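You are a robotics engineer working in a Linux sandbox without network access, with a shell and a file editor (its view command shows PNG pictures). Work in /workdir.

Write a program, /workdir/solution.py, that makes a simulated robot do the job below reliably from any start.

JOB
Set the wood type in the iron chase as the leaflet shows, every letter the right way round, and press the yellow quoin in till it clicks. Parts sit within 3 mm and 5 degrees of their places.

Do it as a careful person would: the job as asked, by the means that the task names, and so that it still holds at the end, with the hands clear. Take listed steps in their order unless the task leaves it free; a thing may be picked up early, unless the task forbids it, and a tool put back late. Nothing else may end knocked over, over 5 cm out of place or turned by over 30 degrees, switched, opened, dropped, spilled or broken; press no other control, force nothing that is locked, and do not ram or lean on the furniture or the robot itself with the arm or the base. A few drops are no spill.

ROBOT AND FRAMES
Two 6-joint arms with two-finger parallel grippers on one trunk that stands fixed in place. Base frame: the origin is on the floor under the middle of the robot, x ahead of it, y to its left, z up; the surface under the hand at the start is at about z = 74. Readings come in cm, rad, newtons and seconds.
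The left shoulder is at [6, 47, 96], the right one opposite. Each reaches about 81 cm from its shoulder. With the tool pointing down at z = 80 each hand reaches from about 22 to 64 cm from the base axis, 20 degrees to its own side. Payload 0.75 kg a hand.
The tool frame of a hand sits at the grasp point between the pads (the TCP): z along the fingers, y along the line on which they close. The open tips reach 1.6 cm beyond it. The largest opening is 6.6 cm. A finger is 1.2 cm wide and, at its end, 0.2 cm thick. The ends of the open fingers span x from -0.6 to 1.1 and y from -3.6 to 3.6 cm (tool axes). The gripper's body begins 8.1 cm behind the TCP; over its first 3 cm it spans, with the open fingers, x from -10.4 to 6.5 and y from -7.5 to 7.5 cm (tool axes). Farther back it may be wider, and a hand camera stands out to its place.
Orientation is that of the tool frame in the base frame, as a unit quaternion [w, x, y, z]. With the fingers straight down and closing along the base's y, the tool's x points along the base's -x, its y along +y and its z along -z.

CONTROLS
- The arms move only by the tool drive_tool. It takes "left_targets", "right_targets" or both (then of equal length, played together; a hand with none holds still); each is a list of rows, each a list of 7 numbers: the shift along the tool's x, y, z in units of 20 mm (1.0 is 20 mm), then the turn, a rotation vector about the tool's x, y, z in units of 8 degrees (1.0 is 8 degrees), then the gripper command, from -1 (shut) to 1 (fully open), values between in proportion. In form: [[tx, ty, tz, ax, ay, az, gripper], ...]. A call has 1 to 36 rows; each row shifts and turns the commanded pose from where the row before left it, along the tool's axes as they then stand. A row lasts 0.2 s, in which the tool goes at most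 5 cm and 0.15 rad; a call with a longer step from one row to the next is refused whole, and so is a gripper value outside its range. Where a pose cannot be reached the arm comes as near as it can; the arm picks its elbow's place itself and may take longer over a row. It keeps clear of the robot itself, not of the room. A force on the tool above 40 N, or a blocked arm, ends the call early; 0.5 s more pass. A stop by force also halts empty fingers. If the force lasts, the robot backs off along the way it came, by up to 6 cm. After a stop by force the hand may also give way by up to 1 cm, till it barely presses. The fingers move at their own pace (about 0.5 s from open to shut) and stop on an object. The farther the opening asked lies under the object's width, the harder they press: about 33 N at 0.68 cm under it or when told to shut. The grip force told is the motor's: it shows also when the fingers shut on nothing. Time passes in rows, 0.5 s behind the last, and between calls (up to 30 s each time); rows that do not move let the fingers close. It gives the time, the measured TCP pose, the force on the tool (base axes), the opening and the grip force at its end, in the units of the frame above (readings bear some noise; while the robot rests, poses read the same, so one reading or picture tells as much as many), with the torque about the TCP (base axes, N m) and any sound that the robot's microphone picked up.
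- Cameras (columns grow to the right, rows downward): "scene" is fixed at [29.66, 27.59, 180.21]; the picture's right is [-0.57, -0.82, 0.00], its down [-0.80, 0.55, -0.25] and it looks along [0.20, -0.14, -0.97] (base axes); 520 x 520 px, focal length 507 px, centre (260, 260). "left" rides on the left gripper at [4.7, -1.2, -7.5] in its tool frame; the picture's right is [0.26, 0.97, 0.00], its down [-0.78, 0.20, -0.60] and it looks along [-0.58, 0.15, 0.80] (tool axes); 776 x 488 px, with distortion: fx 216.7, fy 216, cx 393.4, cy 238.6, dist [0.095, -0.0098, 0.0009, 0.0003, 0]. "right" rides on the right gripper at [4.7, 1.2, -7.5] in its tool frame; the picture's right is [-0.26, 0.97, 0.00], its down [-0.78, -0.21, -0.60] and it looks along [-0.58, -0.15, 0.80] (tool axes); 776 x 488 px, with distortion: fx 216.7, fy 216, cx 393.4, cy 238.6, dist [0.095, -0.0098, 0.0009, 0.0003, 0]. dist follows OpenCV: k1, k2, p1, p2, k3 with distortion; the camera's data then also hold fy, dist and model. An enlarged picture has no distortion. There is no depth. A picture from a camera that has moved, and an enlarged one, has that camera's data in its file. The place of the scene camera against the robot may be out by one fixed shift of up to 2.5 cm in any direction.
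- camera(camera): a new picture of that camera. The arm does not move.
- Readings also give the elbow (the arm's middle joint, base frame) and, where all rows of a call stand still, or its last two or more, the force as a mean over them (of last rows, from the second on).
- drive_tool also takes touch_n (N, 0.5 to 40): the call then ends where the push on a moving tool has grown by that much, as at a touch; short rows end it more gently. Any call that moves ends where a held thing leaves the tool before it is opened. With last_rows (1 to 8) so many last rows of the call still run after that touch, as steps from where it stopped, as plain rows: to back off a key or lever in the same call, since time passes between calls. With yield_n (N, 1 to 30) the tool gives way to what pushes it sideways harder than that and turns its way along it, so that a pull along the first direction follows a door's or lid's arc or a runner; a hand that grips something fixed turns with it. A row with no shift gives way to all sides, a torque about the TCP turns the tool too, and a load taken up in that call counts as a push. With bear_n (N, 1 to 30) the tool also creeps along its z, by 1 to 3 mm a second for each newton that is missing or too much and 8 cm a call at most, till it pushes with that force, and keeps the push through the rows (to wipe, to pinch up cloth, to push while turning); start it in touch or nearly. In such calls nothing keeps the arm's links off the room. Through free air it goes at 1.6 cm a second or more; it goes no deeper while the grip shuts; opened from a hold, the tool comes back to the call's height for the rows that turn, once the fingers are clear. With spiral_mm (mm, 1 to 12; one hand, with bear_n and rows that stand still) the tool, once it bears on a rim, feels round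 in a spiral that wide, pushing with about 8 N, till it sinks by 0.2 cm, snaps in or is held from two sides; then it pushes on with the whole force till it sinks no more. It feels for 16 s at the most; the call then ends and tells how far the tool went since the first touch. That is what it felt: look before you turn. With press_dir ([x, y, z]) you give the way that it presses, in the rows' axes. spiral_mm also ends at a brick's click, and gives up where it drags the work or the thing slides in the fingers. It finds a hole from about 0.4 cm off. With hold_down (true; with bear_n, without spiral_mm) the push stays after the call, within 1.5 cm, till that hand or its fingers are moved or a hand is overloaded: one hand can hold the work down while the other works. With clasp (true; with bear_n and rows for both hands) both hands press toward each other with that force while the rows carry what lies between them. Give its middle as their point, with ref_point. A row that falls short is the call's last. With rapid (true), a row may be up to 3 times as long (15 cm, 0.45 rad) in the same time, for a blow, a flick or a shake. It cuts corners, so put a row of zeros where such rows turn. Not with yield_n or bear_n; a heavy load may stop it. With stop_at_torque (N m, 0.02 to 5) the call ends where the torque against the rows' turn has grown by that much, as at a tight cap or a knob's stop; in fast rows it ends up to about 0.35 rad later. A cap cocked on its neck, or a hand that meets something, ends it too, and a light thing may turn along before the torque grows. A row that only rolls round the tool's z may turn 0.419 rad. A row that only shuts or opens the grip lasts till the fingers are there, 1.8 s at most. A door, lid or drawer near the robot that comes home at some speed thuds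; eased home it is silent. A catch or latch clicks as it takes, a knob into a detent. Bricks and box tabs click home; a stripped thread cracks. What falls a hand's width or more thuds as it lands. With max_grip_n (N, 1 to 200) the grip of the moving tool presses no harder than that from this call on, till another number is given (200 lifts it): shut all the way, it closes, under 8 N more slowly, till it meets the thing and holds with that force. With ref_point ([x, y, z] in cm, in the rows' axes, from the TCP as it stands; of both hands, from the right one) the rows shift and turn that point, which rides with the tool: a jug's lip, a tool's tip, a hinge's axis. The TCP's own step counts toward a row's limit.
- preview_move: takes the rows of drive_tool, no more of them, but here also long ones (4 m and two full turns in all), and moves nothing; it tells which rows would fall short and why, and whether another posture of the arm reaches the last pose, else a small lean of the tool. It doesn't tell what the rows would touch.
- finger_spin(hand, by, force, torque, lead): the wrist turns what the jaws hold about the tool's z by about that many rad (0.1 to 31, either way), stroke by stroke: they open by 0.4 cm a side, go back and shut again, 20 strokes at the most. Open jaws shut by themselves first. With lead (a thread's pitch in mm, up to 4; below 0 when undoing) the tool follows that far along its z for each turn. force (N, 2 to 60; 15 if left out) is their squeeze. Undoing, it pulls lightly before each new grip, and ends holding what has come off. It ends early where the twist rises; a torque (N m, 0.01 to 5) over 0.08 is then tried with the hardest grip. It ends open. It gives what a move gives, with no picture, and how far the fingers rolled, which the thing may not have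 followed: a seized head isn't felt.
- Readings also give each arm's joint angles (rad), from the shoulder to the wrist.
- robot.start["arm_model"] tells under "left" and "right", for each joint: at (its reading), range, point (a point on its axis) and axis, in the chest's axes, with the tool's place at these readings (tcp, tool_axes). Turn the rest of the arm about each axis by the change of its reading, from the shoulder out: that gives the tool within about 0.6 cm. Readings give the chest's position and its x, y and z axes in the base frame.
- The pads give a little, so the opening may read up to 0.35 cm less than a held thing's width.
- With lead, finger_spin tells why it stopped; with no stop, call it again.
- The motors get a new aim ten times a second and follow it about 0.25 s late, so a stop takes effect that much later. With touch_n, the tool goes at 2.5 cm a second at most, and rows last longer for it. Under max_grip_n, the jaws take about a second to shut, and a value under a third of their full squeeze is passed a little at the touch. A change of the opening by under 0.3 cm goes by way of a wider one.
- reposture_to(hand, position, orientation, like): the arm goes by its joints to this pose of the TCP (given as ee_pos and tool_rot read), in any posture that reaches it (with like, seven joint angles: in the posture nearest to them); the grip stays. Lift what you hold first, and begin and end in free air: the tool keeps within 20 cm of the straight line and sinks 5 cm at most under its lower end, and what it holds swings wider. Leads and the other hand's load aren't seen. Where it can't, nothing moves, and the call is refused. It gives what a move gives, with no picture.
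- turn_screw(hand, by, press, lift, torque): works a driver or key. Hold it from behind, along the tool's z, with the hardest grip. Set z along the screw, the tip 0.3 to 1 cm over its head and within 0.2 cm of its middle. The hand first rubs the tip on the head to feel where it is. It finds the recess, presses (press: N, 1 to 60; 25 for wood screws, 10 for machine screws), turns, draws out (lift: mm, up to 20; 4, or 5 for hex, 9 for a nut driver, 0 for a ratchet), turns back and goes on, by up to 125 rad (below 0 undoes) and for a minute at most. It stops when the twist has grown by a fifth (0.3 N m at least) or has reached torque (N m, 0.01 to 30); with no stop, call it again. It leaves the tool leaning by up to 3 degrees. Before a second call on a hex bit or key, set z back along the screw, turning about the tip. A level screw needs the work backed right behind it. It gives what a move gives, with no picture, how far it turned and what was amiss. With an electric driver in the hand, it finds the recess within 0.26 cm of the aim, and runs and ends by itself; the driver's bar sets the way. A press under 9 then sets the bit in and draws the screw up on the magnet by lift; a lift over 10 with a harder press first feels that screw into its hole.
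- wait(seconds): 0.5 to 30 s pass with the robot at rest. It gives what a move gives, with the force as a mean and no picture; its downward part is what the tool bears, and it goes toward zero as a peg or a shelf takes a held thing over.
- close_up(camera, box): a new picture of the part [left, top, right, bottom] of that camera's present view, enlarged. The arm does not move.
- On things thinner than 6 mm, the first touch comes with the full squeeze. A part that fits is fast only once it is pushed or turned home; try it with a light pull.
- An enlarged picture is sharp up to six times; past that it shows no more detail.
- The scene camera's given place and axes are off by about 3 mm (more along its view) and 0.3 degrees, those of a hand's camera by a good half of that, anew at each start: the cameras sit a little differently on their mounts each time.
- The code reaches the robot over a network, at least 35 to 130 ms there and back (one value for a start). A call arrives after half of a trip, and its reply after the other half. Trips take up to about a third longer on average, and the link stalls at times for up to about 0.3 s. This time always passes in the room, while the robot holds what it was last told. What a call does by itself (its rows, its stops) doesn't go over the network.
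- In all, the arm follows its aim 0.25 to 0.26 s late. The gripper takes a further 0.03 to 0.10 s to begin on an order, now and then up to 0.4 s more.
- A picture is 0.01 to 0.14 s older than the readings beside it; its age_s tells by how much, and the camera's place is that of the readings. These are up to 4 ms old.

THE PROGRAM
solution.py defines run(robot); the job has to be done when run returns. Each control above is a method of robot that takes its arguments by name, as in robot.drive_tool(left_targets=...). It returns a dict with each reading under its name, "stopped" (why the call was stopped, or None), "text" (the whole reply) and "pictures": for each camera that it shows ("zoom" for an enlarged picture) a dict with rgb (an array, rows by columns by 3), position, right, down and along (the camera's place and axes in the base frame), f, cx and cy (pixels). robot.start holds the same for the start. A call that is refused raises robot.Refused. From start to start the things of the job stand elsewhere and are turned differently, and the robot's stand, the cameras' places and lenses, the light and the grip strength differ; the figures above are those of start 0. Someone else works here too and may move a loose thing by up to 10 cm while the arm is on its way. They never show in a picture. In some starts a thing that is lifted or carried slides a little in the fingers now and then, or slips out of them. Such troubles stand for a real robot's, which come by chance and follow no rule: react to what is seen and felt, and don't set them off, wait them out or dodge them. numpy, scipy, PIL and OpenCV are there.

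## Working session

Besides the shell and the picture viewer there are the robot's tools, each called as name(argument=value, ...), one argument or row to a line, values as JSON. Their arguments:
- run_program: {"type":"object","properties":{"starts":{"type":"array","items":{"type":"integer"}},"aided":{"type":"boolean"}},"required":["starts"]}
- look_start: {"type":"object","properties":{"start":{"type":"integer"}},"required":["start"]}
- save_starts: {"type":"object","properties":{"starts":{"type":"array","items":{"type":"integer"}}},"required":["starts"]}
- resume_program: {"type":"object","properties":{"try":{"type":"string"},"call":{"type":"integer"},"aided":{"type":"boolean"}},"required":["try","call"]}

Start 0 reads:
time: 0.0
left_ee_pos: [31.12, 16.96, 108.6]
left_tool_rot: [-0.008, 0.0, 1.0, 0.009]
left_wrist_force: [-0.4, 0.2, -0.5]
left_ft_torque: [-0.02, 0.0, -0.01]
left_finger_gap: 6.6
left_grasp_force: 0.0
left_joint angles: [0.874, 0.133, 0.0, 1.318, 0.0, 1.716, 0.873]
left_elbow: [12.35, 39.35, 124.97]
right_ee_pos: [32.91, -12.73, 101.17]
right_tool_rot: [-0.005, -0.002, 1.0, -0.008]
right_wrist_force: [-0.1, -0.1, -0.4]
right_ft_torque: [0.03, -0.02, 0.0]
right_finger_gap: 6.62
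right_grasp_force: 0.0
right_joint angles: [0.906, 0.281, 0.0, 1.358, 0.0, 1.522, 0.902]
right_elbow: [14.66, -35.98, 123.18]
chest position: [0.02, -0.0, 95.99]
chest axes: [[1.0, 0.0, 0.0], [0.0, 1.0, 0.0], [0.0, 0.0, 1.0]]
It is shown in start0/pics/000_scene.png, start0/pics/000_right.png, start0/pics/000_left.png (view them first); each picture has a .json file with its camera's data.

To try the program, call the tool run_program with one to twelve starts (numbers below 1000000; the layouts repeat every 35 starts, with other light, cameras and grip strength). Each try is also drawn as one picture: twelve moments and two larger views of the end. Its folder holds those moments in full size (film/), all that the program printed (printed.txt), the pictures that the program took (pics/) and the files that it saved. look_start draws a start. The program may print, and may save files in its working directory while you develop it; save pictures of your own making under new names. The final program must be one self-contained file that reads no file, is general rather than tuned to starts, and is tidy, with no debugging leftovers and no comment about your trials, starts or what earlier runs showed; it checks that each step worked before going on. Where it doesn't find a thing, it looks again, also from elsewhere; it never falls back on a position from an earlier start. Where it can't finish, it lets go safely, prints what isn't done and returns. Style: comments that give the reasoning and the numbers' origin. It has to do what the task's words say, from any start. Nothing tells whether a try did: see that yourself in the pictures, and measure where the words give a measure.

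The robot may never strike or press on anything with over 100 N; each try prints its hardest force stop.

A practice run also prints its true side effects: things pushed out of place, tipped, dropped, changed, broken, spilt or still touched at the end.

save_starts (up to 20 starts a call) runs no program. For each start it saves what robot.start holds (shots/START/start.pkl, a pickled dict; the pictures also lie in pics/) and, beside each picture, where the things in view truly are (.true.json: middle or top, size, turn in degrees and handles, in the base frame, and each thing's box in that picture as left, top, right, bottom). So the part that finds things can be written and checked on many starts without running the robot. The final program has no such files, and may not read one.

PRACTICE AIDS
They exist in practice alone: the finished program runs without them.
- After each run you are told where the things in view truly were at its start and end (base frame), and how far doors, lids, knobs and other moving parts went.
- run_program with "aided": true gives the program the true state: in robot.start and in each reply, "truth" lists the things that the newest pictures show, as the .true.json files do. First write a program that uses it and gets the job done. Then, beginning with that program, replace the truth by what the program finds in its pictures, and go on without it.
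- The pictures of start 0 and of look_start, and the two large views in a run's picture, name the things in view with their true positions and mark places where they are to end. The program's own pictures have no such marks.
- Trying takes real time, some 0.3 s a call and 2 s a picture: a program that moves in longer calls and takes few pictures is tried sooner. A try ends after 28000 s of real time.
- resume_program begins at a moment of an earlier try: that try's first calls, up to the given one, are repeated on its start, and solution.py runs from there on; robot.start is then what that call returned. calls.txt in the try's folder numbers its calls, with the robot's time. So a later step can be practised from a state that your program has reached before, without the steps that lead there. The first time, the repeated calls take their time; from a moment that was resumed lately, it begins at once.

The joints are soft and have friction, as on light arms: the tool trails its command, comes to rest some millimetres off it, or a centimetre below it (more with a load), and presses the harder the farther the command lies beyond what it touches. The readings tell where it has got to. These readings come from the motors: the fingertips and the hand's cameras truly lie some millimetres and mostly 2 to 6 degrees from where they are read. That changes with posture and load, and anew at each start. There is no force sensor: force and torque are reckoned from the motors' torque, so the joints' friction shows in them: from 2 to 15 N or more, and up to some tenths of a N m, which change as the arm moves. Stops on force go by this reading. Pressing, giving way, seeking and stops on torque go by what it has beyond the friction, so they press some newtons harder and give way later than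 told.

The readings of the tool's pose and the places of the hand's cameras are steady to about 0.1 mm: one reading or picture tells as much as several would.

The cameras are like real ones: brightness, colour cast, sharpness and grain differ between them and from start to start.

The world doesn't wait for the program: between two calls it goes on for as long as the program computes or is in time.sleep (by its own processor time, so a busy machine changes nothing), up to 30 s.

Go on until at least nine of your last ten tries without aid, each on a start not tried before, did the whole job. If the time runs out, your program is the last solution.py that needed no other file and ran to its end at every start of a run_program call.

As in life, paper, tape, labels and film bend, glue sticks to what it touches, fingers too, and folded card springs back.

```bash
cd /workdir; ls -laR . | head -50; cat start0/pics/*.json; nproc; free -g; python3 -V; pip list 2>/dev/null
```

```text
.:
total 16
drwxr-xr-x  4 agent agent 4096 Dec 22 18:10 .
drwxr-xr-x 22 root  root  4096 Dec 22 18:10 ..
drwxr-xr-x  2 agent agent 4096 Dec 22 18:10 pics
drwxr-xr-x  3 agent agent 4096 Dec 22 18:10 start0

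./pics:
total 8
drwxr-xr-x 2 agent agent 4096 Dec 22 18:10 .
drwxr-xr-x 4 agent agent 4096 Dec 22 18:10 ..

./start0:
total 12
drwxr-xr-x 3 agent agent 4096 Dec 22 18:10 .
drwxr-xr-x 4 agent agent 4096 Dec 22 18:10 ..
drwxr-xr-x 2 agent agent 4096 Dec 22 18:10 pics

./start0/pics:
total 1328
drwxr-xr-x 2 agent agent   4096 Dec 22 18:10 .
drwxr-xr-x 3 agent agent   4096 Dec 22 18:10 ..
-rw-r--r-- 1 agent agent    273 Jan  1  1970 000_left.json
-rw-r--r-- 1 agent agent 463771 Jan  1  1970 000_left.png
-rw-r--r-- 1 agent agent    275 Jan  1  1970 000_right.json
-rw-r--r-- 1 agent agent 476753 Jan  1  1970 000_right.png
-rw-r--r-- 1 agent agent    196 Jan  1  1970 000_scene.json
-rw-r--r-- 1 agent agent 390957 Jan  1  1970 000_scene.png
{"position": [26.43, 15.62, 116.14], "right": [-0.2553, 0.9666, 0.0208], "down": [0.7848, 0.1947, 0.5884], "along": [0.5647, 0.1666, -0.8083], "f": 216.7, "cx": 393.4, "cy": 238.6, "fy": 216.0, "dist": [0.095, -0.0098, 0.0009, 0.0003, 0], "model": "radial", "age_s": 0.044}{"position": [28.27, -11.36, 108.64], "right": [0.2524, 0.9675, -0.0178], "down": [0.7834, -0.1934, 0.5907], "along": [0.568, -0.1629, -0.8067], "f": 216.7, "cx": 393.4, "cy": 238.6, "fy": 216.0, "dist": [0.095, -0.0098, 0.0009, 0.0003, 0], "model": "radial", "age_s": 0.026}{"position": [29.66, 27.59, 180.21], "right": [-0.5652, -0.825, 0.0], "down": [-0.7992, 0.5476, -0.2479], "along": [0.2045, -0.1401, -0.9688], "f": 507.4, "cx": 260.0, "cy": 260.0, "age_s": 0.055}2
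               total        used        free      shared  buff/cache   available
Mem:               3           0           3           0           0           3
Swap:              0           0           0
Python 3.13.15
```

View /workdir/start0/pics/000_scene.png

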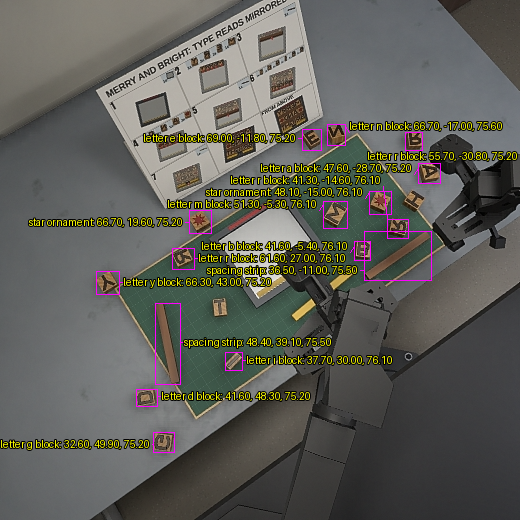

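View /workdir/start0/pics/000_right.png

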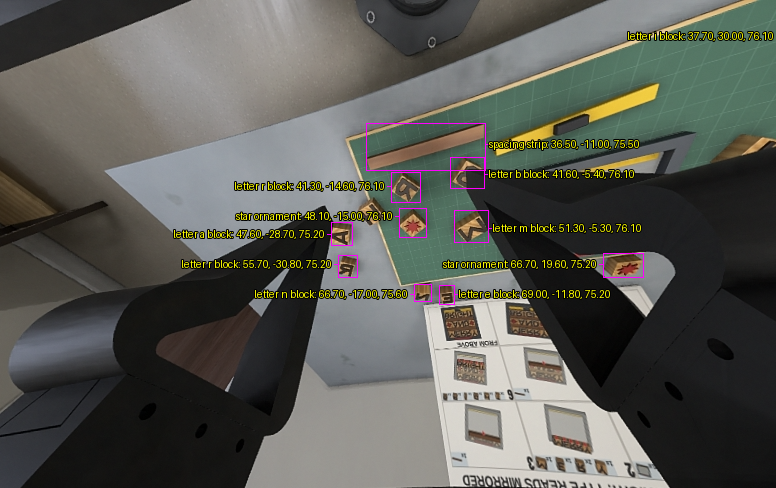

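View /workdir/start0/pics/000_left.png

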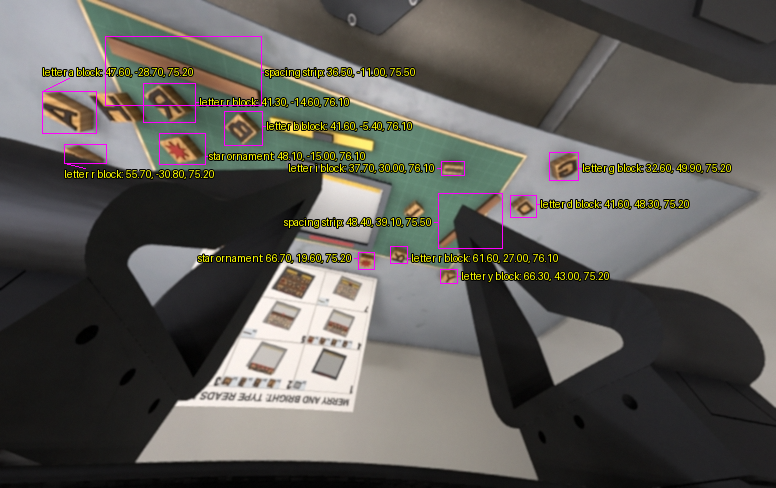

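save_starts(
  starts=[0,1,2,3,4,5,6,7,8,9,10,11,12,13,14,15,16,17,18,19],
)

```text
shots/0: start.pkl, pics/000_scene.true.json, pics/000_right.true.json, pics/000_left.true.json
shots/1: start.pkl, pics/000_scene.true.json, pics/000_right.true.json, pics/000_left.true.json
shots/2: start.pkl, pics/000_scene.true.json, pics/000_right.true.json, pics/000_left.true.json
shots/3: start.pkl, pics/000_scene.true.json, pics/000_right.true.json, pics/000_left.true.json
shots/4: start.pkl, pics/000_scene.true.json, pics/000_right.true.json, pics/000_left.true.json
shots/5: start.pkl, pics/000_scene.true.json, pics/000_right.true.json, pics/000_left.true.json
shots/6: start.pkl, pics/000_scene.true.json, pics/000_right.true.json, pics/000_left.true.json
shots/7: start.pkl, pics/000_scene.true.json, pics/000_right.true.json, pics/000_left.true.json
shots/8: start.pkl, pics/000_scene.true.json, pics/000_right.true.json, pics/000_left.true.json
shots/9: start.pkl, pics/000_scene.true.json, pics/000_right.true.json, pics/000_left.true.json
shots/10: start.pkl, pics/000_scene.true.json, pics/000_right.true.json, pics/000_left.true.json
shots/11: start.pkl, pics/000_scene.true.json, pics/000_right.true.json, pics/000_left.true.json
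shots/12: start.pkl, pics/000_scene.true.json, pics/000_right.true.json, pics/000_left.true.json
shots/13: start.pkl, pics/000_scene.true.json, pics/000_right.true.json, pics/000_left.true.json
shots/14: start.pkl, pics/000_scene.true.json, pics/000_right.true.json, pics/000_left.true.json
shots/15: start.pkl, pics/000_scene.true.json, pics/000_right.true.json, pics/000_left.true.json
shots/16: start.pkl, pics/000_scene.true.json, pics/000_right.true.json, pics/000_left.true.json
shots/17: start.pkl, pics/000_scene.true.json, pics/000_right.true.json, pics/000_left.true.json
shots/18: start.pkl, pics/000_scene.true.json, pics/000_right.true.json, pics/000_left.true.json
shots/19: start.pkl, pics/000_scene.true.json, pics/000_right.true.json, pics/000_left.true.json
```

look_start(
  start=1,
)

```text
time: 0.0
left_ee_pos: [33.61, 10.89, 100.54]
left_tool_rot: [-0.006, 0.002, 1.0, 0.009]
left_wrist_force: [0.0, 0.3, 0.1]
left_ft_torque: [-0.01, 0.03, 0.01]
left_finger_gap: 6.58
left_grasp_force: 0.1
left_joint angles: [0.918, 0.354, 0.0, 1.269, 0.0, 1.541, 0.913]
left_elbow: [15.67, 34.33, 122.2]
right_ee_pos: [34.68, -23.4, 103.42]
right_tool_rot: [-0.007, 0.0, 1.0, -0.006]
right_wrist_force: [-0.4, -0.4, 0.4]
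right_ft_torque: [0.03, 0.03, 0.0]
right_finger_gap: 6.6
right_grasp_force: 0.0
right_joint angles: [0.689, 0.054, 0.0, 1.592, 0.0, 1.515, 0.688]
right_elbow: [12.02, -42.37, 125.78]
chest position: [0.02, 0.01, 96.0]
chest axes: [[1.0, 0.0004, 0.0], [-0.0004, 1.0, 0.0], [0.0, 0.0, 1.0]]
pictures: runs/002_start1/pics/000_scene.png, runs/002_start1/pics/000_right.png, runs/002_start1/pics/000_left.png
```

```bash
cd /workdir; ls -R shots/0 runs; cat shots/0/pics/000_scene.true.json; echo; python3 -c "
import pickle
d=pickle.load(open('shots/0/start.pkl','rb'))
for k,v in d.items():
    if k=='pictures':
        for c,p in v.items(): print(c,{a:(b if a!='rgb' else b.shape) for a,b in p.items()})
    else: print(k,':',v)
"; python3 -c "import numpy, scipy, cv2, PIL; print(numpy.__version__, scipy.__version__, cv2.__version__, PIL.__version__)"; python3 -c "import matplotlib"; which gcc g++ cc; fc-list | head
```

```text
runs:
002_start1

runs/002_start1:
pics

runs/002_start1/pics:
000_left.json
000_left.png
000_right.json
000_right.png
000_scene.json
000_scene.png

shots/0:
pics
start.pkl

shots/0/pics:
000_left.json
000_left.png
000_left.true.json
000_right.json
000_right.png
000_right.true.json
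000_scene.json
000_scene.png
000_scene.true.json
{"time_s": 0.0, "things": [{"name": "letter m block", "centre": [51.3, -5.3, 76.1], "size": [4.4, 3.4, 2.3], "yaw": -65.0, "tilt": 0, "foot_top_z": [74.9, 77.2], "box": [323, 201, 347, 228]}, {"name": "letter e block", "centre": [69.0, -11.8, 75.2], "size": [2.7, 3.4, 2.3], "yaw": 88.0, "tilt": 0, "foot_top_z": [74.0, 76.3], "box": [302, 129, 321, 150]}, {"name": "letter r block", "centre": [61.6, 27.0, 76.1], "size": [3.0, 3.4, 2.3], "yaw": -8.0, "tilt": 0, "foot_top_z": [74.9, 77.2], "box": [172, 248, 194, 269]}, {"name": "letter r block", "centre": [41.3, -14.6, 76.1], "size": [3.0, 3.4, 2.3], "yaw": 131.0, "tilt": 0, "foot_top_z": [74.9, 77.2], "box": [387, 219, 408, 238]}, {"name": "letter y block", "centre": [66.3, 43.0, 75.2], "size": [3.3, 3.4, 2.3], "yaw": 89.0, "tilt": 0, "foot_top_z": [74.0, 76.3], "box": [96, 271, 119, 294]}, {"name": "spacing strip", "centre": [48.4, 39.1, 75.5], "size": [16.4, 1.7, 1.2], "yaw": 160.0, "tilt": 0, "foot_top_z": [74.9, 76.1], "box": [155, 303, 180, 384]}, {"name": "star ornament", "centre": [48.1, -15.0, 76.1], "size": [3.4, 3.4, 2.3], "yaw": -151.0, "tilt": 0, "foot_top_z": [74.9, 77.2], "box": [369, 191, 391, 214]}, {"name": "letter a block", "centre": [47.6, -28.7, 75.2], "size": [3.6, 3.4, 2.3], "yaw": 155.0, "tilt": 0, "foot_top_z": [74.0, 76.3], "box": [418, 163, 440, 183]}, {"name": "letter n block", "centre": [66.7, -17.0, 75.6], "size": [3.2, 3.4, 2.3], "yaw": 71.0, "tilt": 16, "foot_top_z": [74.0, 77.2], "box": [327, 124, 345, 145]}, {"name": "letter d block", "centre": [41.6, 48.3, 75.2], "size": [2.8, 3.4, 2.3], "yaw": 156.0, "tilt": 0, "foot_top_z": [74.0, 76.3], "box": [136, 389, 157, 406]}, {"name": "star ornament", "centre": [66.7, 19.6, 75.2], "size": [3.4, 3.4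, 2.3], "yaw": 88.0, "tilt": 0, "foot_top_z": [74.0, 76.3], "box": [189, 210, 211, 233]}, {"name": "spacing strip", "centre": [36.5, -11.0, 75.5], "size": [16.4, 1.7, 1.2], "yaw": -90.0, "tilt": 0, "foot_top_z": [74.9, 76.1], "box": [364, 231, 431, 280]}, {"name": "letter b block", "centre": [41.6, -5.4, 76.1], "size": [2.9, 3.4, 2.3], "yaw": 49.0, "tilt": 0, "foot_top_z": [74.9, 77.2], "box": [354, 241, 370, 260]}, {"name": "letter r block", "centre": [55.7, -30.8, 75.2], "size": [3.0, 3.4, 2.3], "yaw": 57.0, "tilt": 0, "foot_top_z": [74.0, 76.3], "box": [405, 132, 422, 150]}, {"name": "letter i block", "centre": [37.7, 30.0, 76.1], "size": [1.6, 3.4, 2.3], "yaw": -169.0, "tilt": 0, "foot_top_z": [74.9, 77.2], "box": [225, 352, 242, 370]}, {"name": "letter g block", "centre": [32.6, 49.9, 75.2], "size": [3.1, 3.4, 2.3], "yaw": 139.0, "tilt": 0, "foot_top_z": [74.0, 76.3], "box": [153, 432, 174, 452]}]}
stopped : None
text : time: 0.0
left_ee_pos: [31.12, 16.96, 108.6]
left_tool_rot: [-0.008, 0.0, 1.0, 0.009]
left_wrist_force: [-0.4, 0.2, -0.5]
left_ft_torque: [-0.02, 0.0, -0.01]
left_finger_gap: 6.6
left_grasp_force: 0.0
left_joint angles: [0.874, 0.133, 0.0, 1.318, 0.0, 1.716, 0.873]
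left_elbow: [12.35, 39.35, 124.97]
right_ee_pos: [32.91, -12.73, 101.17]
right_tool_rot: [-0.005, -0.002, 1.0, -0.008]
right_wrist_force: [-0.1, -0.1, -0.4]
right_ft_torque: [0.03, -0.02, 0.0]
right_finger_gap: 6.62
right_grasp_force: 0.0
right_joint angles: [0.906, 0.281, 0.0, 1.358, 0.0, 1.522, 0.902]
right_elbow: [14.66, -35.98, 123.18]
chest position: [0.02, -0.0, 95.99]
chest axes: [[1.0, 0.0, 0.0], [0.0, 1.0, 0.0], [0.0, 0.0, 1.0]]
time : 0.0
left_ee_pos : [31.12, 16.96, 108.6]
left_tool_rot : [-0.008, 0.0, 1.0, 0.009]
left_wrist_force : [-0.4, 0.2, -0.5]
left_ft_torque : [-0.02, 0.0, -0.01]
left_finger_gap : 6.6
left_grasp_force : 0.0
left_joint angles : [0.874, 0.133, 0.0, 1.318, 0.0, 1.716, 0.873]
left_elbow : [12.35, 39.35, 124.97]
right_ee_pos : [32.91, -12.73, 101.17]
right_tool_rot : [-0.005, -0.002, 1.0, -0.008]
right_wrist_force : [-0.1, -0.1, -0.4]
right_ft_torque : [0.03, -0.02, 0.0]
right_finger_gap : 6.62
right_grasp_force : 0.0
right_joint angles : [0.906, 0.281, 0.0, 1.358, 0.0, 1.522, 0.902]
right_elbow : [14.66, -35.98, 123.18]
chest position : [0.02, -0.0, 95.99]
chest axes : [[1.0, 0.0, 0.0], [0.0, 1.0, 0.0], [0.0, 0.0, 1.0]]
scene {'position': array([ 29.66,  27.59, 180.21]), 'right': array([-0.5652, -0.825 ,  0.    ]), 'down': array([-0.7992,  0.5476, -0.2479]), 'along': array([ 0.2045, -0.1401, -0.9688]), 'f': 507.4, 'cx': 260.0, 'cy': 260.0, 'age_s': 0.055, 'rgb': (520, 520, 3)}
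right {'position': array([ 28.27, -11.36, 108.64]), 'right': array([ 0.2524,  0.9675, -0.0178]), 'down': array([ 0.7834, -0.1934,  0.5907]), 'along': array([ 0.568 , -0.1629, -0.8067]), 'f': 216.7, 'cx': 393.4, 'cy': 238.6, 'fy': 216.0, 'dist': array([ 0.095 , -0.0098,  0.0009,  0.0003,  0.    ]), 'model': 'radial', 'age_s': 0.026, 'rgb': (488, 776, 3)}
left {'position': array([ 26.43,  15.62, 116.14]), 'right': array([-0.2553,  0.9666,  0.0208]), 'down': array([0.7848, 0.1947, 0.5884]), 'along': array([ 0.5647,  0.1666, -0.8083]), 'f': 216.7, 'cx': 393.4, 'cy': 238.6, 'fy': 216.0, 'dist': array([ 0.095 , -0.0098,  0.0009,  0.0003,  0.    ]), 'model': 'radial', 'age_s': 0.044, 'rgb': (488, 776, 3)}
arm_model : {'left': {'at': [0.87389, 0.13177, 0.0, 1.31755, 0.00087, 1.71566, 0.87214], 'range': [[-3.05433, 3.05433], [-1.81514, 1.22173], [0.0, 0.0], [0.03491, 3.10669], [-3.05433, 3.05433], [-1.8326, 2.19911], [-3.05433, 3.05433]], 'point': [[6.0, 47.0, -4.8], [6.0, 47.0, 0.0], [6.0, 47.0, 0.0], [12.32, 39.45, 28.96], [25.06, 24.23, 31.38], [31.44, 16.62, 32.59], [31.27, 16.8, 22.12]], 'axis': [[0.0, 0.0, -1.0], [0.7668, 0.6419, 0.0], [0.0, 0.0, 0.0], [0.7668, 0.6419, 0.0], [-0.6372, 0.7611, -0.1211], [0.7668, 0.6418, -0.0008], [0.0156, -0.0174, 0.9997]], 'slides': [False, False, False, False, False, False, False], 'tcp': [31.13, 16.96, 12.62], 'tool_axes': [[-0.9999, 0.0008, 0.0149], [0.0011, 0.9998, 0.0174], [-0.0149, 0.0174, -0.9997]]}, 'right': {'at': [0.90548, 0.28047, 0.0, 1.35822, -0.00017, 1.52263, 0.90181], 'range': [[-3.05433, 3.05433], [-1.81514, 1.22173], [0.0, 0.0], [0.03491, 3.10669], [-3.05433, 3.05433], [-1.8326, 2.19911], [-3.05433, 3.05433]], 'point': [[6.0, -47.0, -4.81], [6.0, -47.0, 0.0], [6.0, -47.0, 0.0], [14.66, -35.97, 27.18], [26.97, -20.27, 25.83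], [33.13, -12.42, 25.15], [33.01, -12.58, 14.67]], 'axis': [[0.0, 0.0, 1.0], [-0.7868, 0.6173, 0.0], [0.0, 0.0, 0.0], [-0.7868, 0.6173, 0.0], [0.6158, 0.7849, -0.0678], [-0.7868, 0.6173, -0.0002], [-0.012, -0.0156, -0.9998]], 'slides': [False, False, False, False, False, False, False], 'tcp': [32.9, -12.73, 5.18], 'tool_axes': [[-0.9999, -0.0029, 0.0112], [-0.0031, 0.9999, -0.0155], [-0.0112, -0.0156, -0.9998]]}}
2.3.5 1.16.1 4.12.0 12.3.0Traceback (most recent call last):
  File "<string>", line 1, in <module>
    import matplotlib
ModuleNotFoundError: No module named 'matplotlib'
which: no gcc in (/usr/local/sbin:/usr/local/bin:/usr/sbin:/usr/bin:/sbin:/bin)
which: no g++ in (/usr/local/sbin:/usr/local/bin:/usr/sbin:/usr/bin:/sbin:/bin)
which: no cc in (/usr/local/sbin:/usr/local/bin:/usr/sbin:/usr/bin:/sbin:/bin)
bash: fc-list: command not found
```

View /workdir/runs/002_start1/pics/000_scene.png

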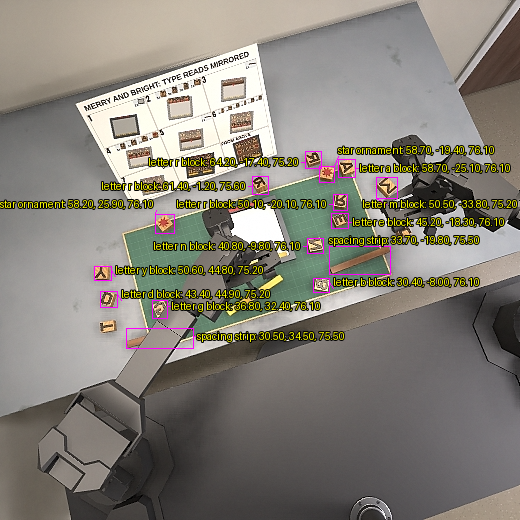

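```bash
cd /workdir; python3 -c "
import json
for s in range(6):
    seen={}
    for c in ['scene','left','right']:
        d=json.load(open(f'shots/{s}/pics/000_{c}.true.json'))
        for t in d['things']:
            k=(t['name'],tuple(t.get('centre',t.get('top',[]))))
            seen[k]={a:b for a,b in t.items() if a!='box'}
    print(s)
    for k in sorted(seen): print('  ',*seen[k].values())
"
python3 -c "
from PIL import Image
for b in range(2):
    M=Image.new('RGB',(520*3,520*2))
    for i in range(6):
        M.paste(Image.open(f'shots/{b*6+i}/pics/000_scene.png'),((i%3)*520,(i//3)*520))
    M.save(f'pics/m{b}.png')
"
```

```text
0
   letter a block [47.6, -28.7, 75.2] [3.6, 3.4, 2.3] 155.0 0 [74.0, 76.3]
   letter b block [41.6, -5.4, 76.1] [2.9, 3.4, 2.3] 49.0 0 [74.9, 77.2]
   letter d block [41.6, 48.3, 75.2] [2.8, 3.4, 2.3] 156.0 0 [74.0, 76.3]
   letter e block [69.0, -11.8, 75.2] [2.7, 3.4, 2.3] 88.0 0 [74.0, 76.3]
   letter g block [32.6, 49.9, 75.2] [3.1, 3.4, 2.3] 139.0 0 [74.0, 76.3]
   letter i block [37.7, 30.0, 76.1] [1.6, 3.4, 2.3] -169.0 0 [74.9, 77.2]
   letter m block [51.3, -5.3, 76.1] [4.4, 3.4, 2.3] -65.0 0 [74.9, 77.2]
   letter n block [66.7, -17.0, 75.6] [3.2, 3.4, 2.3] 71.0 16 [74.0, 77.2]
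   letter r block [41.3, -14.6, 76.1] [3.0, 3.4, 2.3] 131.0 0 [74.9, 77.2]
   letter r block [55.7, -30.8, 75.2] [3.0, 3.4, 2.3] 57.0 0 [74.0, 76.3]
   letter r block [61.6, 27.0, 76.1] [3.0, 3.4, 2.3] -8.0 0 [74.9, 77.2]
   letter y block [66.3, 43.0, 75.2] [3.3, 3.4, 2.3] 89.0 0 [74.0, 76.3]
   spacing strip [36.5, -11.0, 75.5] [16.4, 1.7, 1.2] -90.0 0 [74.9, 76.1]
   spacing strip [48.4, 39.1, 75.5] [16.4, 1.7, 1.2] 160.0 0 [74.9, 76.1]
   star ornament [48.1, -15.0, 76.1] [3.4, 3.4, 2.3] -151.0 0 [74.9, 77.2]
   star ornament [66.7, 19.6, 75.2] [3.4, 3.4, 2.3] 88.0 0 [74.0, 76.3]
1
   letter a block [58.7, -25.1, 76.1] [3.6, 3.4, 2.3] -179.0 0 [74.9, 77.2]
   letter b block [30.4, -8.0, 76.1] [2.9, 3.4, 2.3] -28.0 0 [74.9, 77.2]
   letter d block [43.4, 44.9, 75.2] [2.8, 3.4, 2.3] 57.0 0 [74.0, 76.3]
   letter e block [45.2, -18.3, 76.1] [2.7, 3.4, 2.3] 3.0 0 [74.9, 77.2]
   letter g block [36.8, 32.4, 76.1] [3.1, 3.4, 2.3] -82.0 0 [74.9, 77.2]
   letter i block [42.8, 21.8, 76.1] [1.6, 3.4, 2.3] -102.0 0 [74.9, 77.2]
   letter m block [50.5, -33.8, 75.2] [4.4, 3.4, 2.3] 23.0 0 [74.0, 76.3]
   letter n block [40.8, -9.8, 76.1] [3.2, 3.4, 2.3] 174.0 0 [74.9, 77.2]
   letter r block [50.1, -20.1, 76.1] [3.0, 3.4, 2.3] 63.0 0 [74.9, 77.2]
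   letter r block [61.4, -1.2, 75.6] [3.0, 3.4, 2.3] -80.0 18 [74.0, 77.2]
   letter r block [64.2, -17.4, 75.2] [3.0, 3.4, 2.3] -178.0 0 [74.0, 76.3]
   letter y block [50.6, 44.8, 75.2] [3.3, 3.4, 2.3] 73.0 0 [74.0, 76.3]
   spacing strip [30.5, 34.5, 75.5] [16.4, 1.7, 1.2] -92.0 0 [74.9, 76.1]
   spacing strip [33.7, -19.8, 75.5] [16.4, 1.7, 1.2] 94.0 0 [74.9, 76.1]
   star ornament [58.2, 25.9, 76.1] [3.4, 3.4, 2.3] 20.0 0 [74.9, 77.2]
   star ornament [58.7, -19.4, 76.1] [3.4, 3.4, 2.3] -120.0 0 [74.9, 77.2]
2
   letter a block [60.9, -5.9, 75.7] [3.6, 3.4, 2.3] 81.0 18 [74.0, 77.4]
   letter b block [30.5, 44.3, 75.2] [2.9, 3.4, 2.3] -92.0 0 [74.0, 76.3]
   letter d block [63.9, 10.4, 75.2] [2.8, 3.4, 2.3] -1.0 0 [74.0, 76.3]
   letter e block [37.2, -25.2, 76.1] [2.7, 3.4, 2.3] 125.0 0 [74.9, 77.2]
   letter g block [62.1, 22.1, 75.2] [3.1, 3.4, 2.3] -2.0 0 [74.0, 76.3]
   letter i block [48.6, 44.9, 75.2] [1.6, 3.4, 2.3] 138.0 0 [74.0, 76.3]
   letter m block [46.1, -18.5, 76.1] [4.4, 3.4, 2.3] -1.0 0 [74.9, 77.2]
   letter n block [50.7, -34.8, 75.2] [3.2, 3.4, 2.3] 105.0 0 [74.0, 76.3]
   letter r block [44.4, 19.5, 76.1] [3.0, 3.4, 2.3] 29.0 0 [74.9, 77.2]
   letter r block [50.2, -28.6, 75.2] [3.0, 3.4, 2.3] 63.0 0 [74.0, 76.3]
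   letter r block [54.8, -15.3, 76.1] [3.0, 3.4, 2.3] 88.0 0 [74.9, 77.2]
   letter y block [55.3, 30.8, 76.1] [3.3, 3.4, 2.3] 11.0 0 [74.9, 77.2]
   spacing strip [31.5, -16.0, 75.5] [16.4, 1.7, 1.2] -90.0 0 [74.9, 76.1]
   spacing strip [31.5, 27.0, 75.5] [16.4, 1.7, 1.2] -90.0 0 [74.9, 76.1]
   star ornament [39.1, -9.9, 76.1] [3.4, 3.4, 2.3] 60.0 0 [74.9, 77.2]
   star ornament [63.1, 31.4, 75.2] [3.4, 3.4, 2.3] 69.0 0 [74.0, 76.3]
3
   letter a block [63.6, 14.0, 75.2] [3.6, 3.4, 2.3] -131.0 0 [74.0, 76.3]
   letter b block [40.9, 28.5, 76.1] [2.9, 3.4, 2.3] 134.0 0 [74.9, 77.2]
   letter d block [41.1, 45.8, 75.2] [2.8, 3.4, 2.3] -122.0 0 [74.0, 76.3]
   letter e block [38.5, -9.7, 76.1] [2.7, 3.4, 2.3] -93.0 0 [74.9, 77.2]
   letter g block [58.6, 26.5, 76.1] [3.1, 3.4, 2.3] 138.0 0 [74.9, 77.2]
   letter i block [51.1, 26.7, 76.1] [1.6, 3.4, 2.3] 96.0 0 [74.9, 77.2]
   letter m block [38.0, -20.3, 76.1] [4.4, 3.4, 2.3] -113.0 0 [74.9, 77.2]
   letter n block [61.9, -13.4, 75.2] [3.2, 3.4, 2.3] -21.0 0 [74.0, 76.3]
   letter r block [36.9, -14.0, 76.1] [3.0, 3.4, 2.3] -90.0 0 [74.9, 77.2]
   letter r block [48.0, -17.5, 76.1] [3.0, 3.4, 2.3] 76.0 0 [74.9, 77.2]
   letter r block [51.4, 34.4, 76.1] [3.0, 3.4, 2.3] 49.0 0 [74.9, 77.2]
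   letter y block [33.7, 21.6, 76.1] [3.3, 3.4, 2.3] -93.0 0 [74.9, 77.2]
   spacing strip [31.5, -16.0, 75.5] [16.4, 1.7, 1.2] -90.0 0 [74.9, 76.1]
   spacing strip [37.6, 34.7, 75.5] [16.4, 1.7, 1.2] 173.0 0 [74.9, 76.1]
   star ornament [56.9, -20.9, 76.1] [3.4, 3.4, 2.3] 118.0 0 [74.9, 77.2]
   star ornament [58.4, 32.1, 76.1] [3.4, 3.4, 2.3] -87.0 0 [74.9, 77.2]
4
   letter a block [63.0, -19.5, 75.2] [3.6, 3.4, 2.3] -96.0 0 [74.0, 76.3]
   letter b block [35.6, 22.4, 76.1] [2.9, 3.4, 2.3] 43.0 0 [74.9, 77.2]
   letter d block [56.8, 18.4, 76.1] [2.8, 3.4, 2.3] -87.0 0 [74.9, 77.2]
   letter e block [44.4, 19.3, 76.1] [2.7, 3.4, 2.3] 44.0 0 [74.9, 77.2]
   letter g block [29.8, 22.6, 76.1] [3.1, 3.4, 2.3] -90.0 0 [74.9, 77.2]
   letter i block [61.6, 25.4, 74.8] [1.6, 3.4, 2.3] -140.0 90 [74.0, 75.6]
   letter m block [57.3, -9.6, 76.1] [4.4, 3.4, 2.3] 153.0 0 [74.9, 77.2]
   letter n block [36.6, -7.6, 76.1] [3.2, 3.4, 2.3] -77.0 0 [74.9, 77.2]
   letter r block [31.8, -16.9, 76.1] [3.0, 3.4, 2.3] -30.0 0 [74.9, 77.2]
   letter r block [46.1, 33.4, 76.1] [3.0, 3.4, 2.3] -37.0 0 [74.9, 77.2]
   letter r block [63.0, 3.5, 75.2] [3.0, 3.4, 2.3] 162.0 0 [74.0, 76.3]
   letter y block [63.1, 20.8, 75.2] [3.3, 3.4, 2.3] 84.0 0 [74.0, 76.3]
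   spacing strip [34.4, -33.0, 74.6] [16.4, 1.7, 1.2] -157.0 0 [74.0, 75.2]
   spacing strip [57.8, 36.8, 75.5] [16.4, 1.7, 1.2] -168.0 0 [74.9, 76.1]
   star ornament [29.6, 31.2, 76.1] [3.4, 3.4, 2.3] 4.0 0 [74.9, 77.2]
   star ornament [53.2, -27.3, 75.9] [3.4, 3.4, 2.3] 152.0 21 [73.9, 77.8]
5
   letter a block [52.7, -14.2, 76.1] [3.6, 3.4, 2.3] 101.0 0 [74.9, 77.2]
   letter b block [31.3, 42.3, 76.1] [2.9, 3.4, 2.3] 161.0 0 [74.9, 77.2]
   letter d block [45.9, 34.7, 76.1] [2.8, 3.4, 2.3] -43.0 0 [74.9, 77.2]
   letter e block [62.2, -22.4, 75.2] [2.7, 3.4, 2.3] -43.0 0 [74.0, 76.3]
   letter g block [40.3, 45.7, 76.1] [3.1, 3.4, 2.3] -94.0 0 [74.9, 77.2]
   letter i block [53.6, 32.2, 76.1] [1.6, 3.4, 2.3] -7.0 0 [74.9, 77.2]
   letter m block [35.9, -13.1, 76.1] [4.4, 3.4, 2.3] 115.0 0 [74.9, 77.2]
   letter n block [60.9, -4.8, 75.7] [3.2, 3.4, 2.3] -172.0 23 [74.0, 77.4]
   letter r block [46.5, -21.8, 75.2] [3.0, 3.4, 2.3] 46.0 0 [74.0, 76.3]
   letter r block [55.0, 45.1, 76.1] [3.0, 3.4, 2.3] -61.0 0 [74.9, 77.2]
   letter r block [58.1, -13.1, 76.1] [3.0, 3.4, 2.3] -107.0 0 [74.9, 77.2]
   letter y block [63.3, 14.1, 75.2] [3.3, 3.4, 2.3] 79.0 0 [74.0, 76.3]
   spacing strip [37.6, 55.4, 74.6] [16.4, 1.7, 1.2] -26.0 0 [74.0, 75.2]
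   spacing strip [44.5, -5.8, 75.5] [16.4, 1.7, 1.2] 75.0 0 [74.9, 76.1]
   star ornament [36.7, 29.3, 76.1] [3.4, 3.4, 2.3] 178.0 0 [74.9, 77.2]
   star ornament [36.8, -0.4, 76.1] [3.4, 3.4, 2.3] -138.0 0 [74.9, 77.2]
```

View /workdir/pics/m0.png

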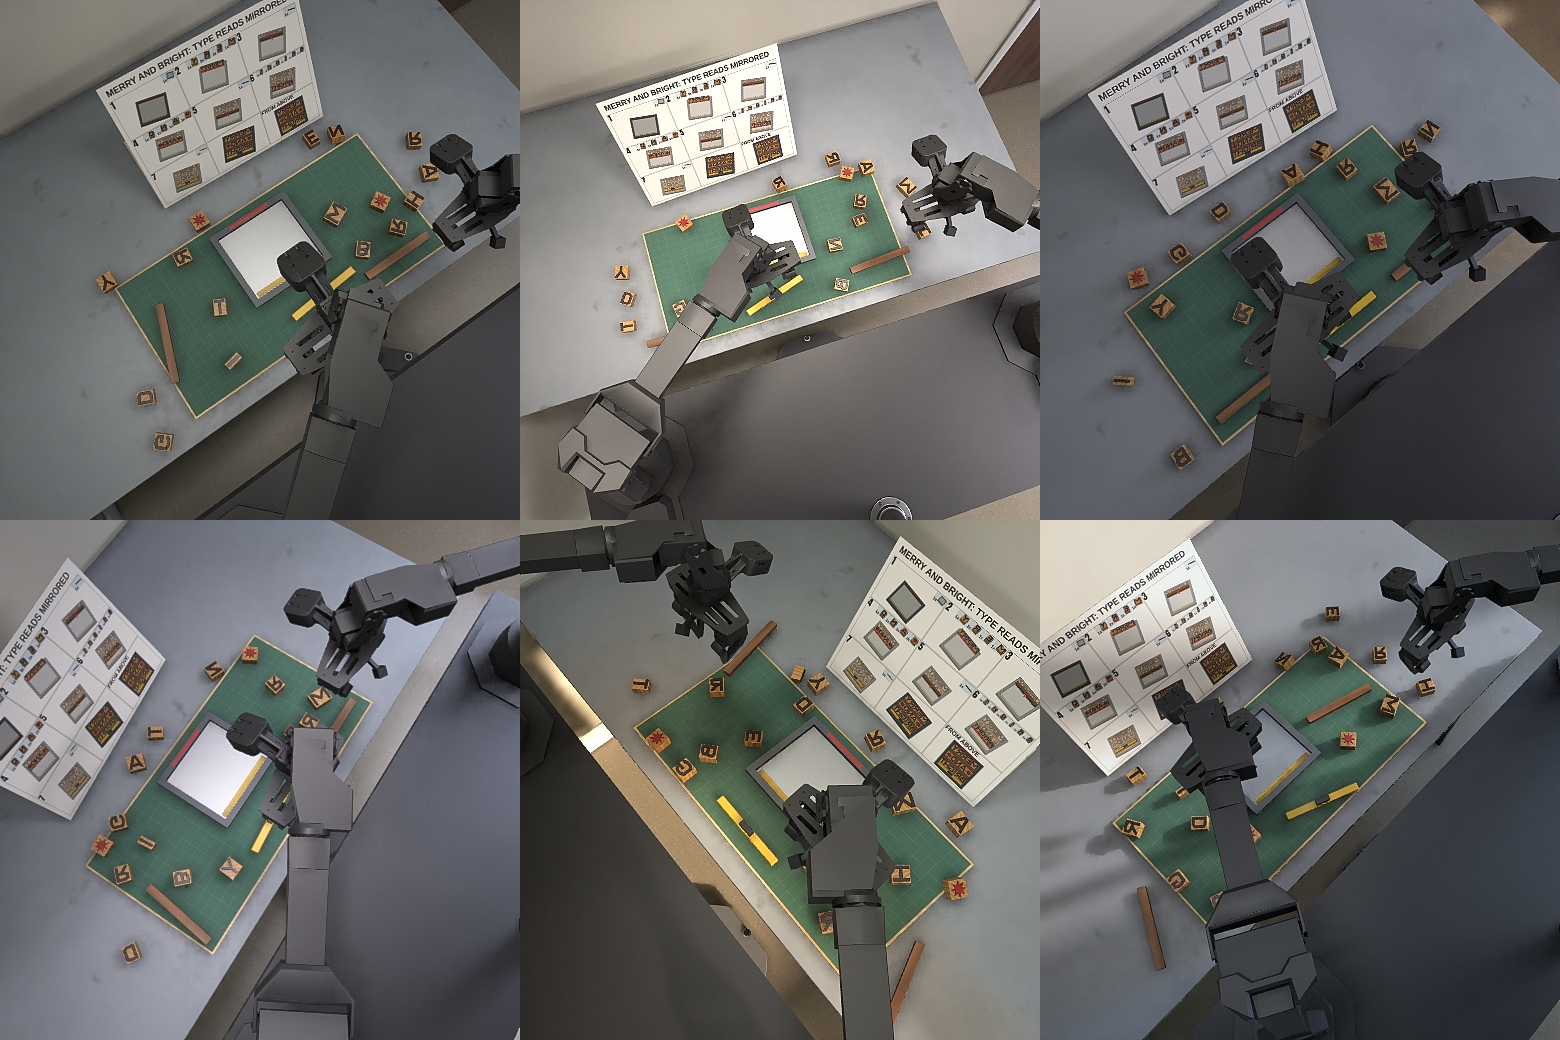

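save_starts(
  starts=[20,21,22,23,24,25,26,27,28,29,30,31,32,33,34],
)

```text
shots/20: start.pkl, pics/000_scene.true.json, pics/000_right.true.json, pics/000_left.true.json
shots/21: start.pkl, pics/000_scene.true.json, pics/000_right.true.json, pics/000_left.true.json
shots/22: start.pkl, pics/000_scene.true.json, pics/000_right.true.json, pics/000_left.true.json
shots/23: start.pkl, pics/000_scene.true.json, pics/000_right.true.json, pics/000_left.true.json
shots/24: start.pkl, pics/000_scene.true.json, pics/000_right.true.json, pics/000_left.true.json
shots/25: start.pkl, pics/000_scene.true.json, pics/000_right.true.json, pics/000_left.true.json
shots/26: start.pkl, pics/000_scene.true.json, pics/000_right.true.json, pics/000_left.true.json
shots/27: start.pkl, pics/000_scene.true.json, pics/000_right.true.json, pics/000_left.true.json
shots/28: start.pkl, pics/000_scene.true.json, pics/000_right.true.json, pics/000_left.true.json
shots/29: start.pkl, pics/000_scene.true.json, pics/000_right.true.json, pics/000_left.true.json
shots/30: start.pkl, pics/000_scene.true.json, pics/000_right.true.json, pics/000_left.true.json
shots/31: start.pkl, pics/000_scene.true.json, pics/000_right.true.json, pics/000_left.true.json
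shots/32: start.pkl, pics/000_scene.true.json, pics/000_right.true.json, pics/000_left.true.json
shots/33: start.pkl, pics/000_scene.true.json, pics/000_right.true.json, pics/000_left.true.json
shots/34: start.pkl, pics/000_scene.true.json, pics/000_right.true.json, pics/000_left.true.json
```

```bash
cd /workdir; cat > solution.py <<'EOF'
import numpy as np
from scipy.spatial.transform import Rotation as Rot
def run(robot):
    print(robot.start.get('truth'))
    # hands back and out
    r=robot.drive_tool(left_targets=[[0.3,1.2,0,0,0,0,1]]*14, right_targets=[[0.3,-1.2,0,0,0,0,1]]*14)
    print(r['text']); print(r.keys()); print(r.get('truth'))
    robot.camera(camera='scene')
    robot.close_up(camera='scene',box=[90,0,330,220])
    for b in ([100,70,190,160],[170,30,260,120],[230,0,320,90],[130,120,220,210],[190,80,280,170],[240,60,330,150]):
        robot.close_up(camera='scene',box=b)
    robot.close_up(camera='scene',box=[200,185,345,330])
    r=robot.close_up(camera='scene',box=[280,250,370,340])
    r=robot.close_up(camera='scene',box=[310,170,400,260])
    print(r['text']); print(r.get('truth'))
    print({k:v for k,v in r['pictures']['zoom'].items() if k!='rgb'}, r['pictures']['zoom']['rgb'].shape)
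EOF
```

```text
(no output)
```

run_program(
  starts=[0],
  aided=true,
)

```text
start 0: the program ran to its end; ended at 4 s after 12 calls; force stops 0; side effects: none; picture: runs/004_start0/film.png
truly, at the start (base frame, cm): letter m block middle [51.3, -5.3, 76.1], turned -65.0 degrees; letter e block middle [69.0, -11.8, 75.2], turned 88.0 degrees; letter r block middle [61.6, 27.0, 76.1], turned -8.0 degrees; letter r block middle [41.3, -14.6, 76.1], turned 131.0 degrees; letter y block middle [66.3, 43.0, 75.2], turned 89.0 degrees; spacing strip middle [48.4, 39.1, 75.5], turned 160.0 degrees; star ornament middle [48.1, -15.0, 76.1], turned -151.0 degrees; letter a block middle [47.6, -28.7, 75.2], turned 155.0 degrees; letter n block middle [66.7, -17.0, 75.6], turned 71.0 degrees; letter d block middle [41.6, 48.3, 75.2], turned 156.0 degrees; star ornament middle [66.7, 19.6, 75.2], turned 88.0 degrees; spacing strip middle [36.5, -11.0, 75.5], turned -90.0 degrees; letter b block middle [41.6, -5.4, 76.1], turned 49.0 degrees; letter r block middle [55.7, -30.8, 75.2], turned 57.0 degrees; letter i block middle [37.7, 30.0, 76.1], turned -169.0 degrees; letter g block middle [32.6, 49.9, 75.2], turned 139.0 degrees
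truly, at the end (base frame, cm): letter m block middle [51.3, -5.3, 76.1], turned -65.0 degrees; letter e block middle [69.0, -11.8, 75.2], turned 88.0 degrees; letter r block middle [61.6, 27.0, 76.1], turned -8.0 degrees; letter r block middle [41.3, -14.6, 76.1], turned 131.0 degrees; letter y block middle [66.3, 43.0, 75.2], turned 89.0 degrees; spacing strip middle [48.4, 39.1, 75.5], turned 160.0 degrees; star ornament middle [48.1, -15.0, 76.1], turned -151.0 degrees; letter a block middle [47.6, -28.7, 75.2], turned 155.0 degrees; letter n block middle [66.7, -17.0, 75.6], turned 71.0 degrees; letter d block middle [41.6, 48.3, 75.2], turned 156.0 degrees; star ornament middle [66.7, 19.6, 75.2], turned 88.0 degrees; spacing strip middle [36.5, -11.0, 75.5], turned -90.0 degrees; letter b block middle [41.6, -5.4, 76.1], turned 49.0 degrees; letter r block middle [55.7, -30.8, 75.2], turned 57.0 degrees; letter i block middle [37.7, 30.0, 76.1], turned -169.0 degrees; letter g block middle [32.6, 49.9, 75.2], turned 139.0 degrees
ot_top_z': [74.0, 76.3]}]
5.78 times; it has an f, cx and cy of its own
[{'name': 'letter m block', 'centre': [51.3, -5.3, 76.1], 'size': [4.4, 3.4, 2.3], 'yaw': -65.0, 'tilt': 0, 'foot_top_z': [74.9, 77.2]}, {'name': 'letter e block', 'centre': [69.0, -11.8, 75.2], 'size': [2.7, 3.4, 2.3], 'yaw': 88.0, 'tilt': 0, 'foot_top_z': [74.0, 76.3]}, {'name': 'letter r block', 'centre': [61.6, 27.0, 76.1], 'size': [3.0, 3.4, 2.3], 'yaw': -8.0, 'tilt': 0, 'foot_top_z': [74.9, 77.2]}, {'name': 'letter r block', 'centre': [41.3, -14.6, 76.1], 'size': [3.0, 3.4, 2.3], 'yaw': 131.0, 'tilt': 0, 'foot_top_z': [74.9, 77.2]}, {'name': 'letter y block', 'centre': [66.3, 43.0, 75.2], 'size': [3.3, 3.4, 2.3], 'yaw': 89.0, 'tilt': 0, 'foot_top_z': [74.0,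 76.3]}, {'name': 'spacing strip', 'centre': [48.4, 39.1, 75.5], 'size': [16.4, 1.7, 1.2], 'yaw': 160.0, 'tilt': 0, 'foot_top_z': [74.9, 76.1]}, {'name': 'star ornament', 'centre': [48.1, -15.0, 76.1], 'size': [3.4, 3.4, 2.3], 'yaw': -151.0, 'tilt': 0, 'foot_top_z': [74.9, 77.2]}, {'name': 'letter a block', 'centre': [47.6, -28.7, 75.2], 'size': [3.6, 3.4, 2.3], 'yaw': 155.0, 'tilt': 0, 'foot_top_z': [74.0, 76.3]}, {'name': 'letter n block', 'centre': [66.7, -17.0, 75.6], 'size': [3.2, 3.4, 2.3], 'yaw': 71.0, 'tilt': 16, 'foot_top_z': [74.0, 77.2]}, {'name': 'letter d block', 'centre': [41.6, 48.3, 75.2], 'size': [2.8, 3.4, 2.3], 'yaw': 156.0, 'tilt': 0, 'foot_top_z': [74.0, 76.3]}, {'name': 'star ornament', 'centre': [66.7, 19.6, 75.2], 'size': [3.4, 3.4, 2.3], 'yaw': 88.0, 'tilt': 0, 'foot_top_z': [74.0, 76.3]}, {'name': 'spacing strip', 'centre': [36.5, -11.0, 75.5], 'size': [16.4, 1.7, 1.2], 'yaw': -90.0, 'tilt': 0, 'foot_top_z': [74.9, 76.1]}, {'name': 'letter b block', 'centre': [41.6, -5.4, 76.1], 'size': [2.9, 3.4, 2.3], 'yaw': 49.0, 'tilt': 0, 'foot_top_z': [74.9, 77.2]}, {'name': 'letter r block', 'centre': [55.7, -30.8, 75.2], 'size': [3.0, 3.4, 2.3], 'yaw': 57.0, 'tilt': 0, 'foot_top_z': [74.0, 76.3]}, {'name': 'letter i block', 'centre': [37.7, 30.0, 76.1], 'size': [1.6, 3.4, 2.3], 'yaw': -169.0, 'tilt': 0, 'foot_top_z': [74.9, 77.2]}, {'name': 'letter g block', 'centre': [32.6, 49.9, 75.2], 'size': [3.1, 3.4, 2.3], 'yaw': 139.0, 'tilt': 0, 'foot_top_z': [74.0, 76.3]}]
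{'position': array([ 29.66,  27.59, 180.21]), 'right': array([-0.5652, -0.825 ,  0.    ]), 'down': array([-0.7992,  0.5476, -0.2479]), 'along': array([ 0.2045, -0.1401, -0.9688]), 'f': 2931.9, 'cx': -288.9, 'cy': 520.0, 'age_s': 0.063} (520, 520, 3)
```

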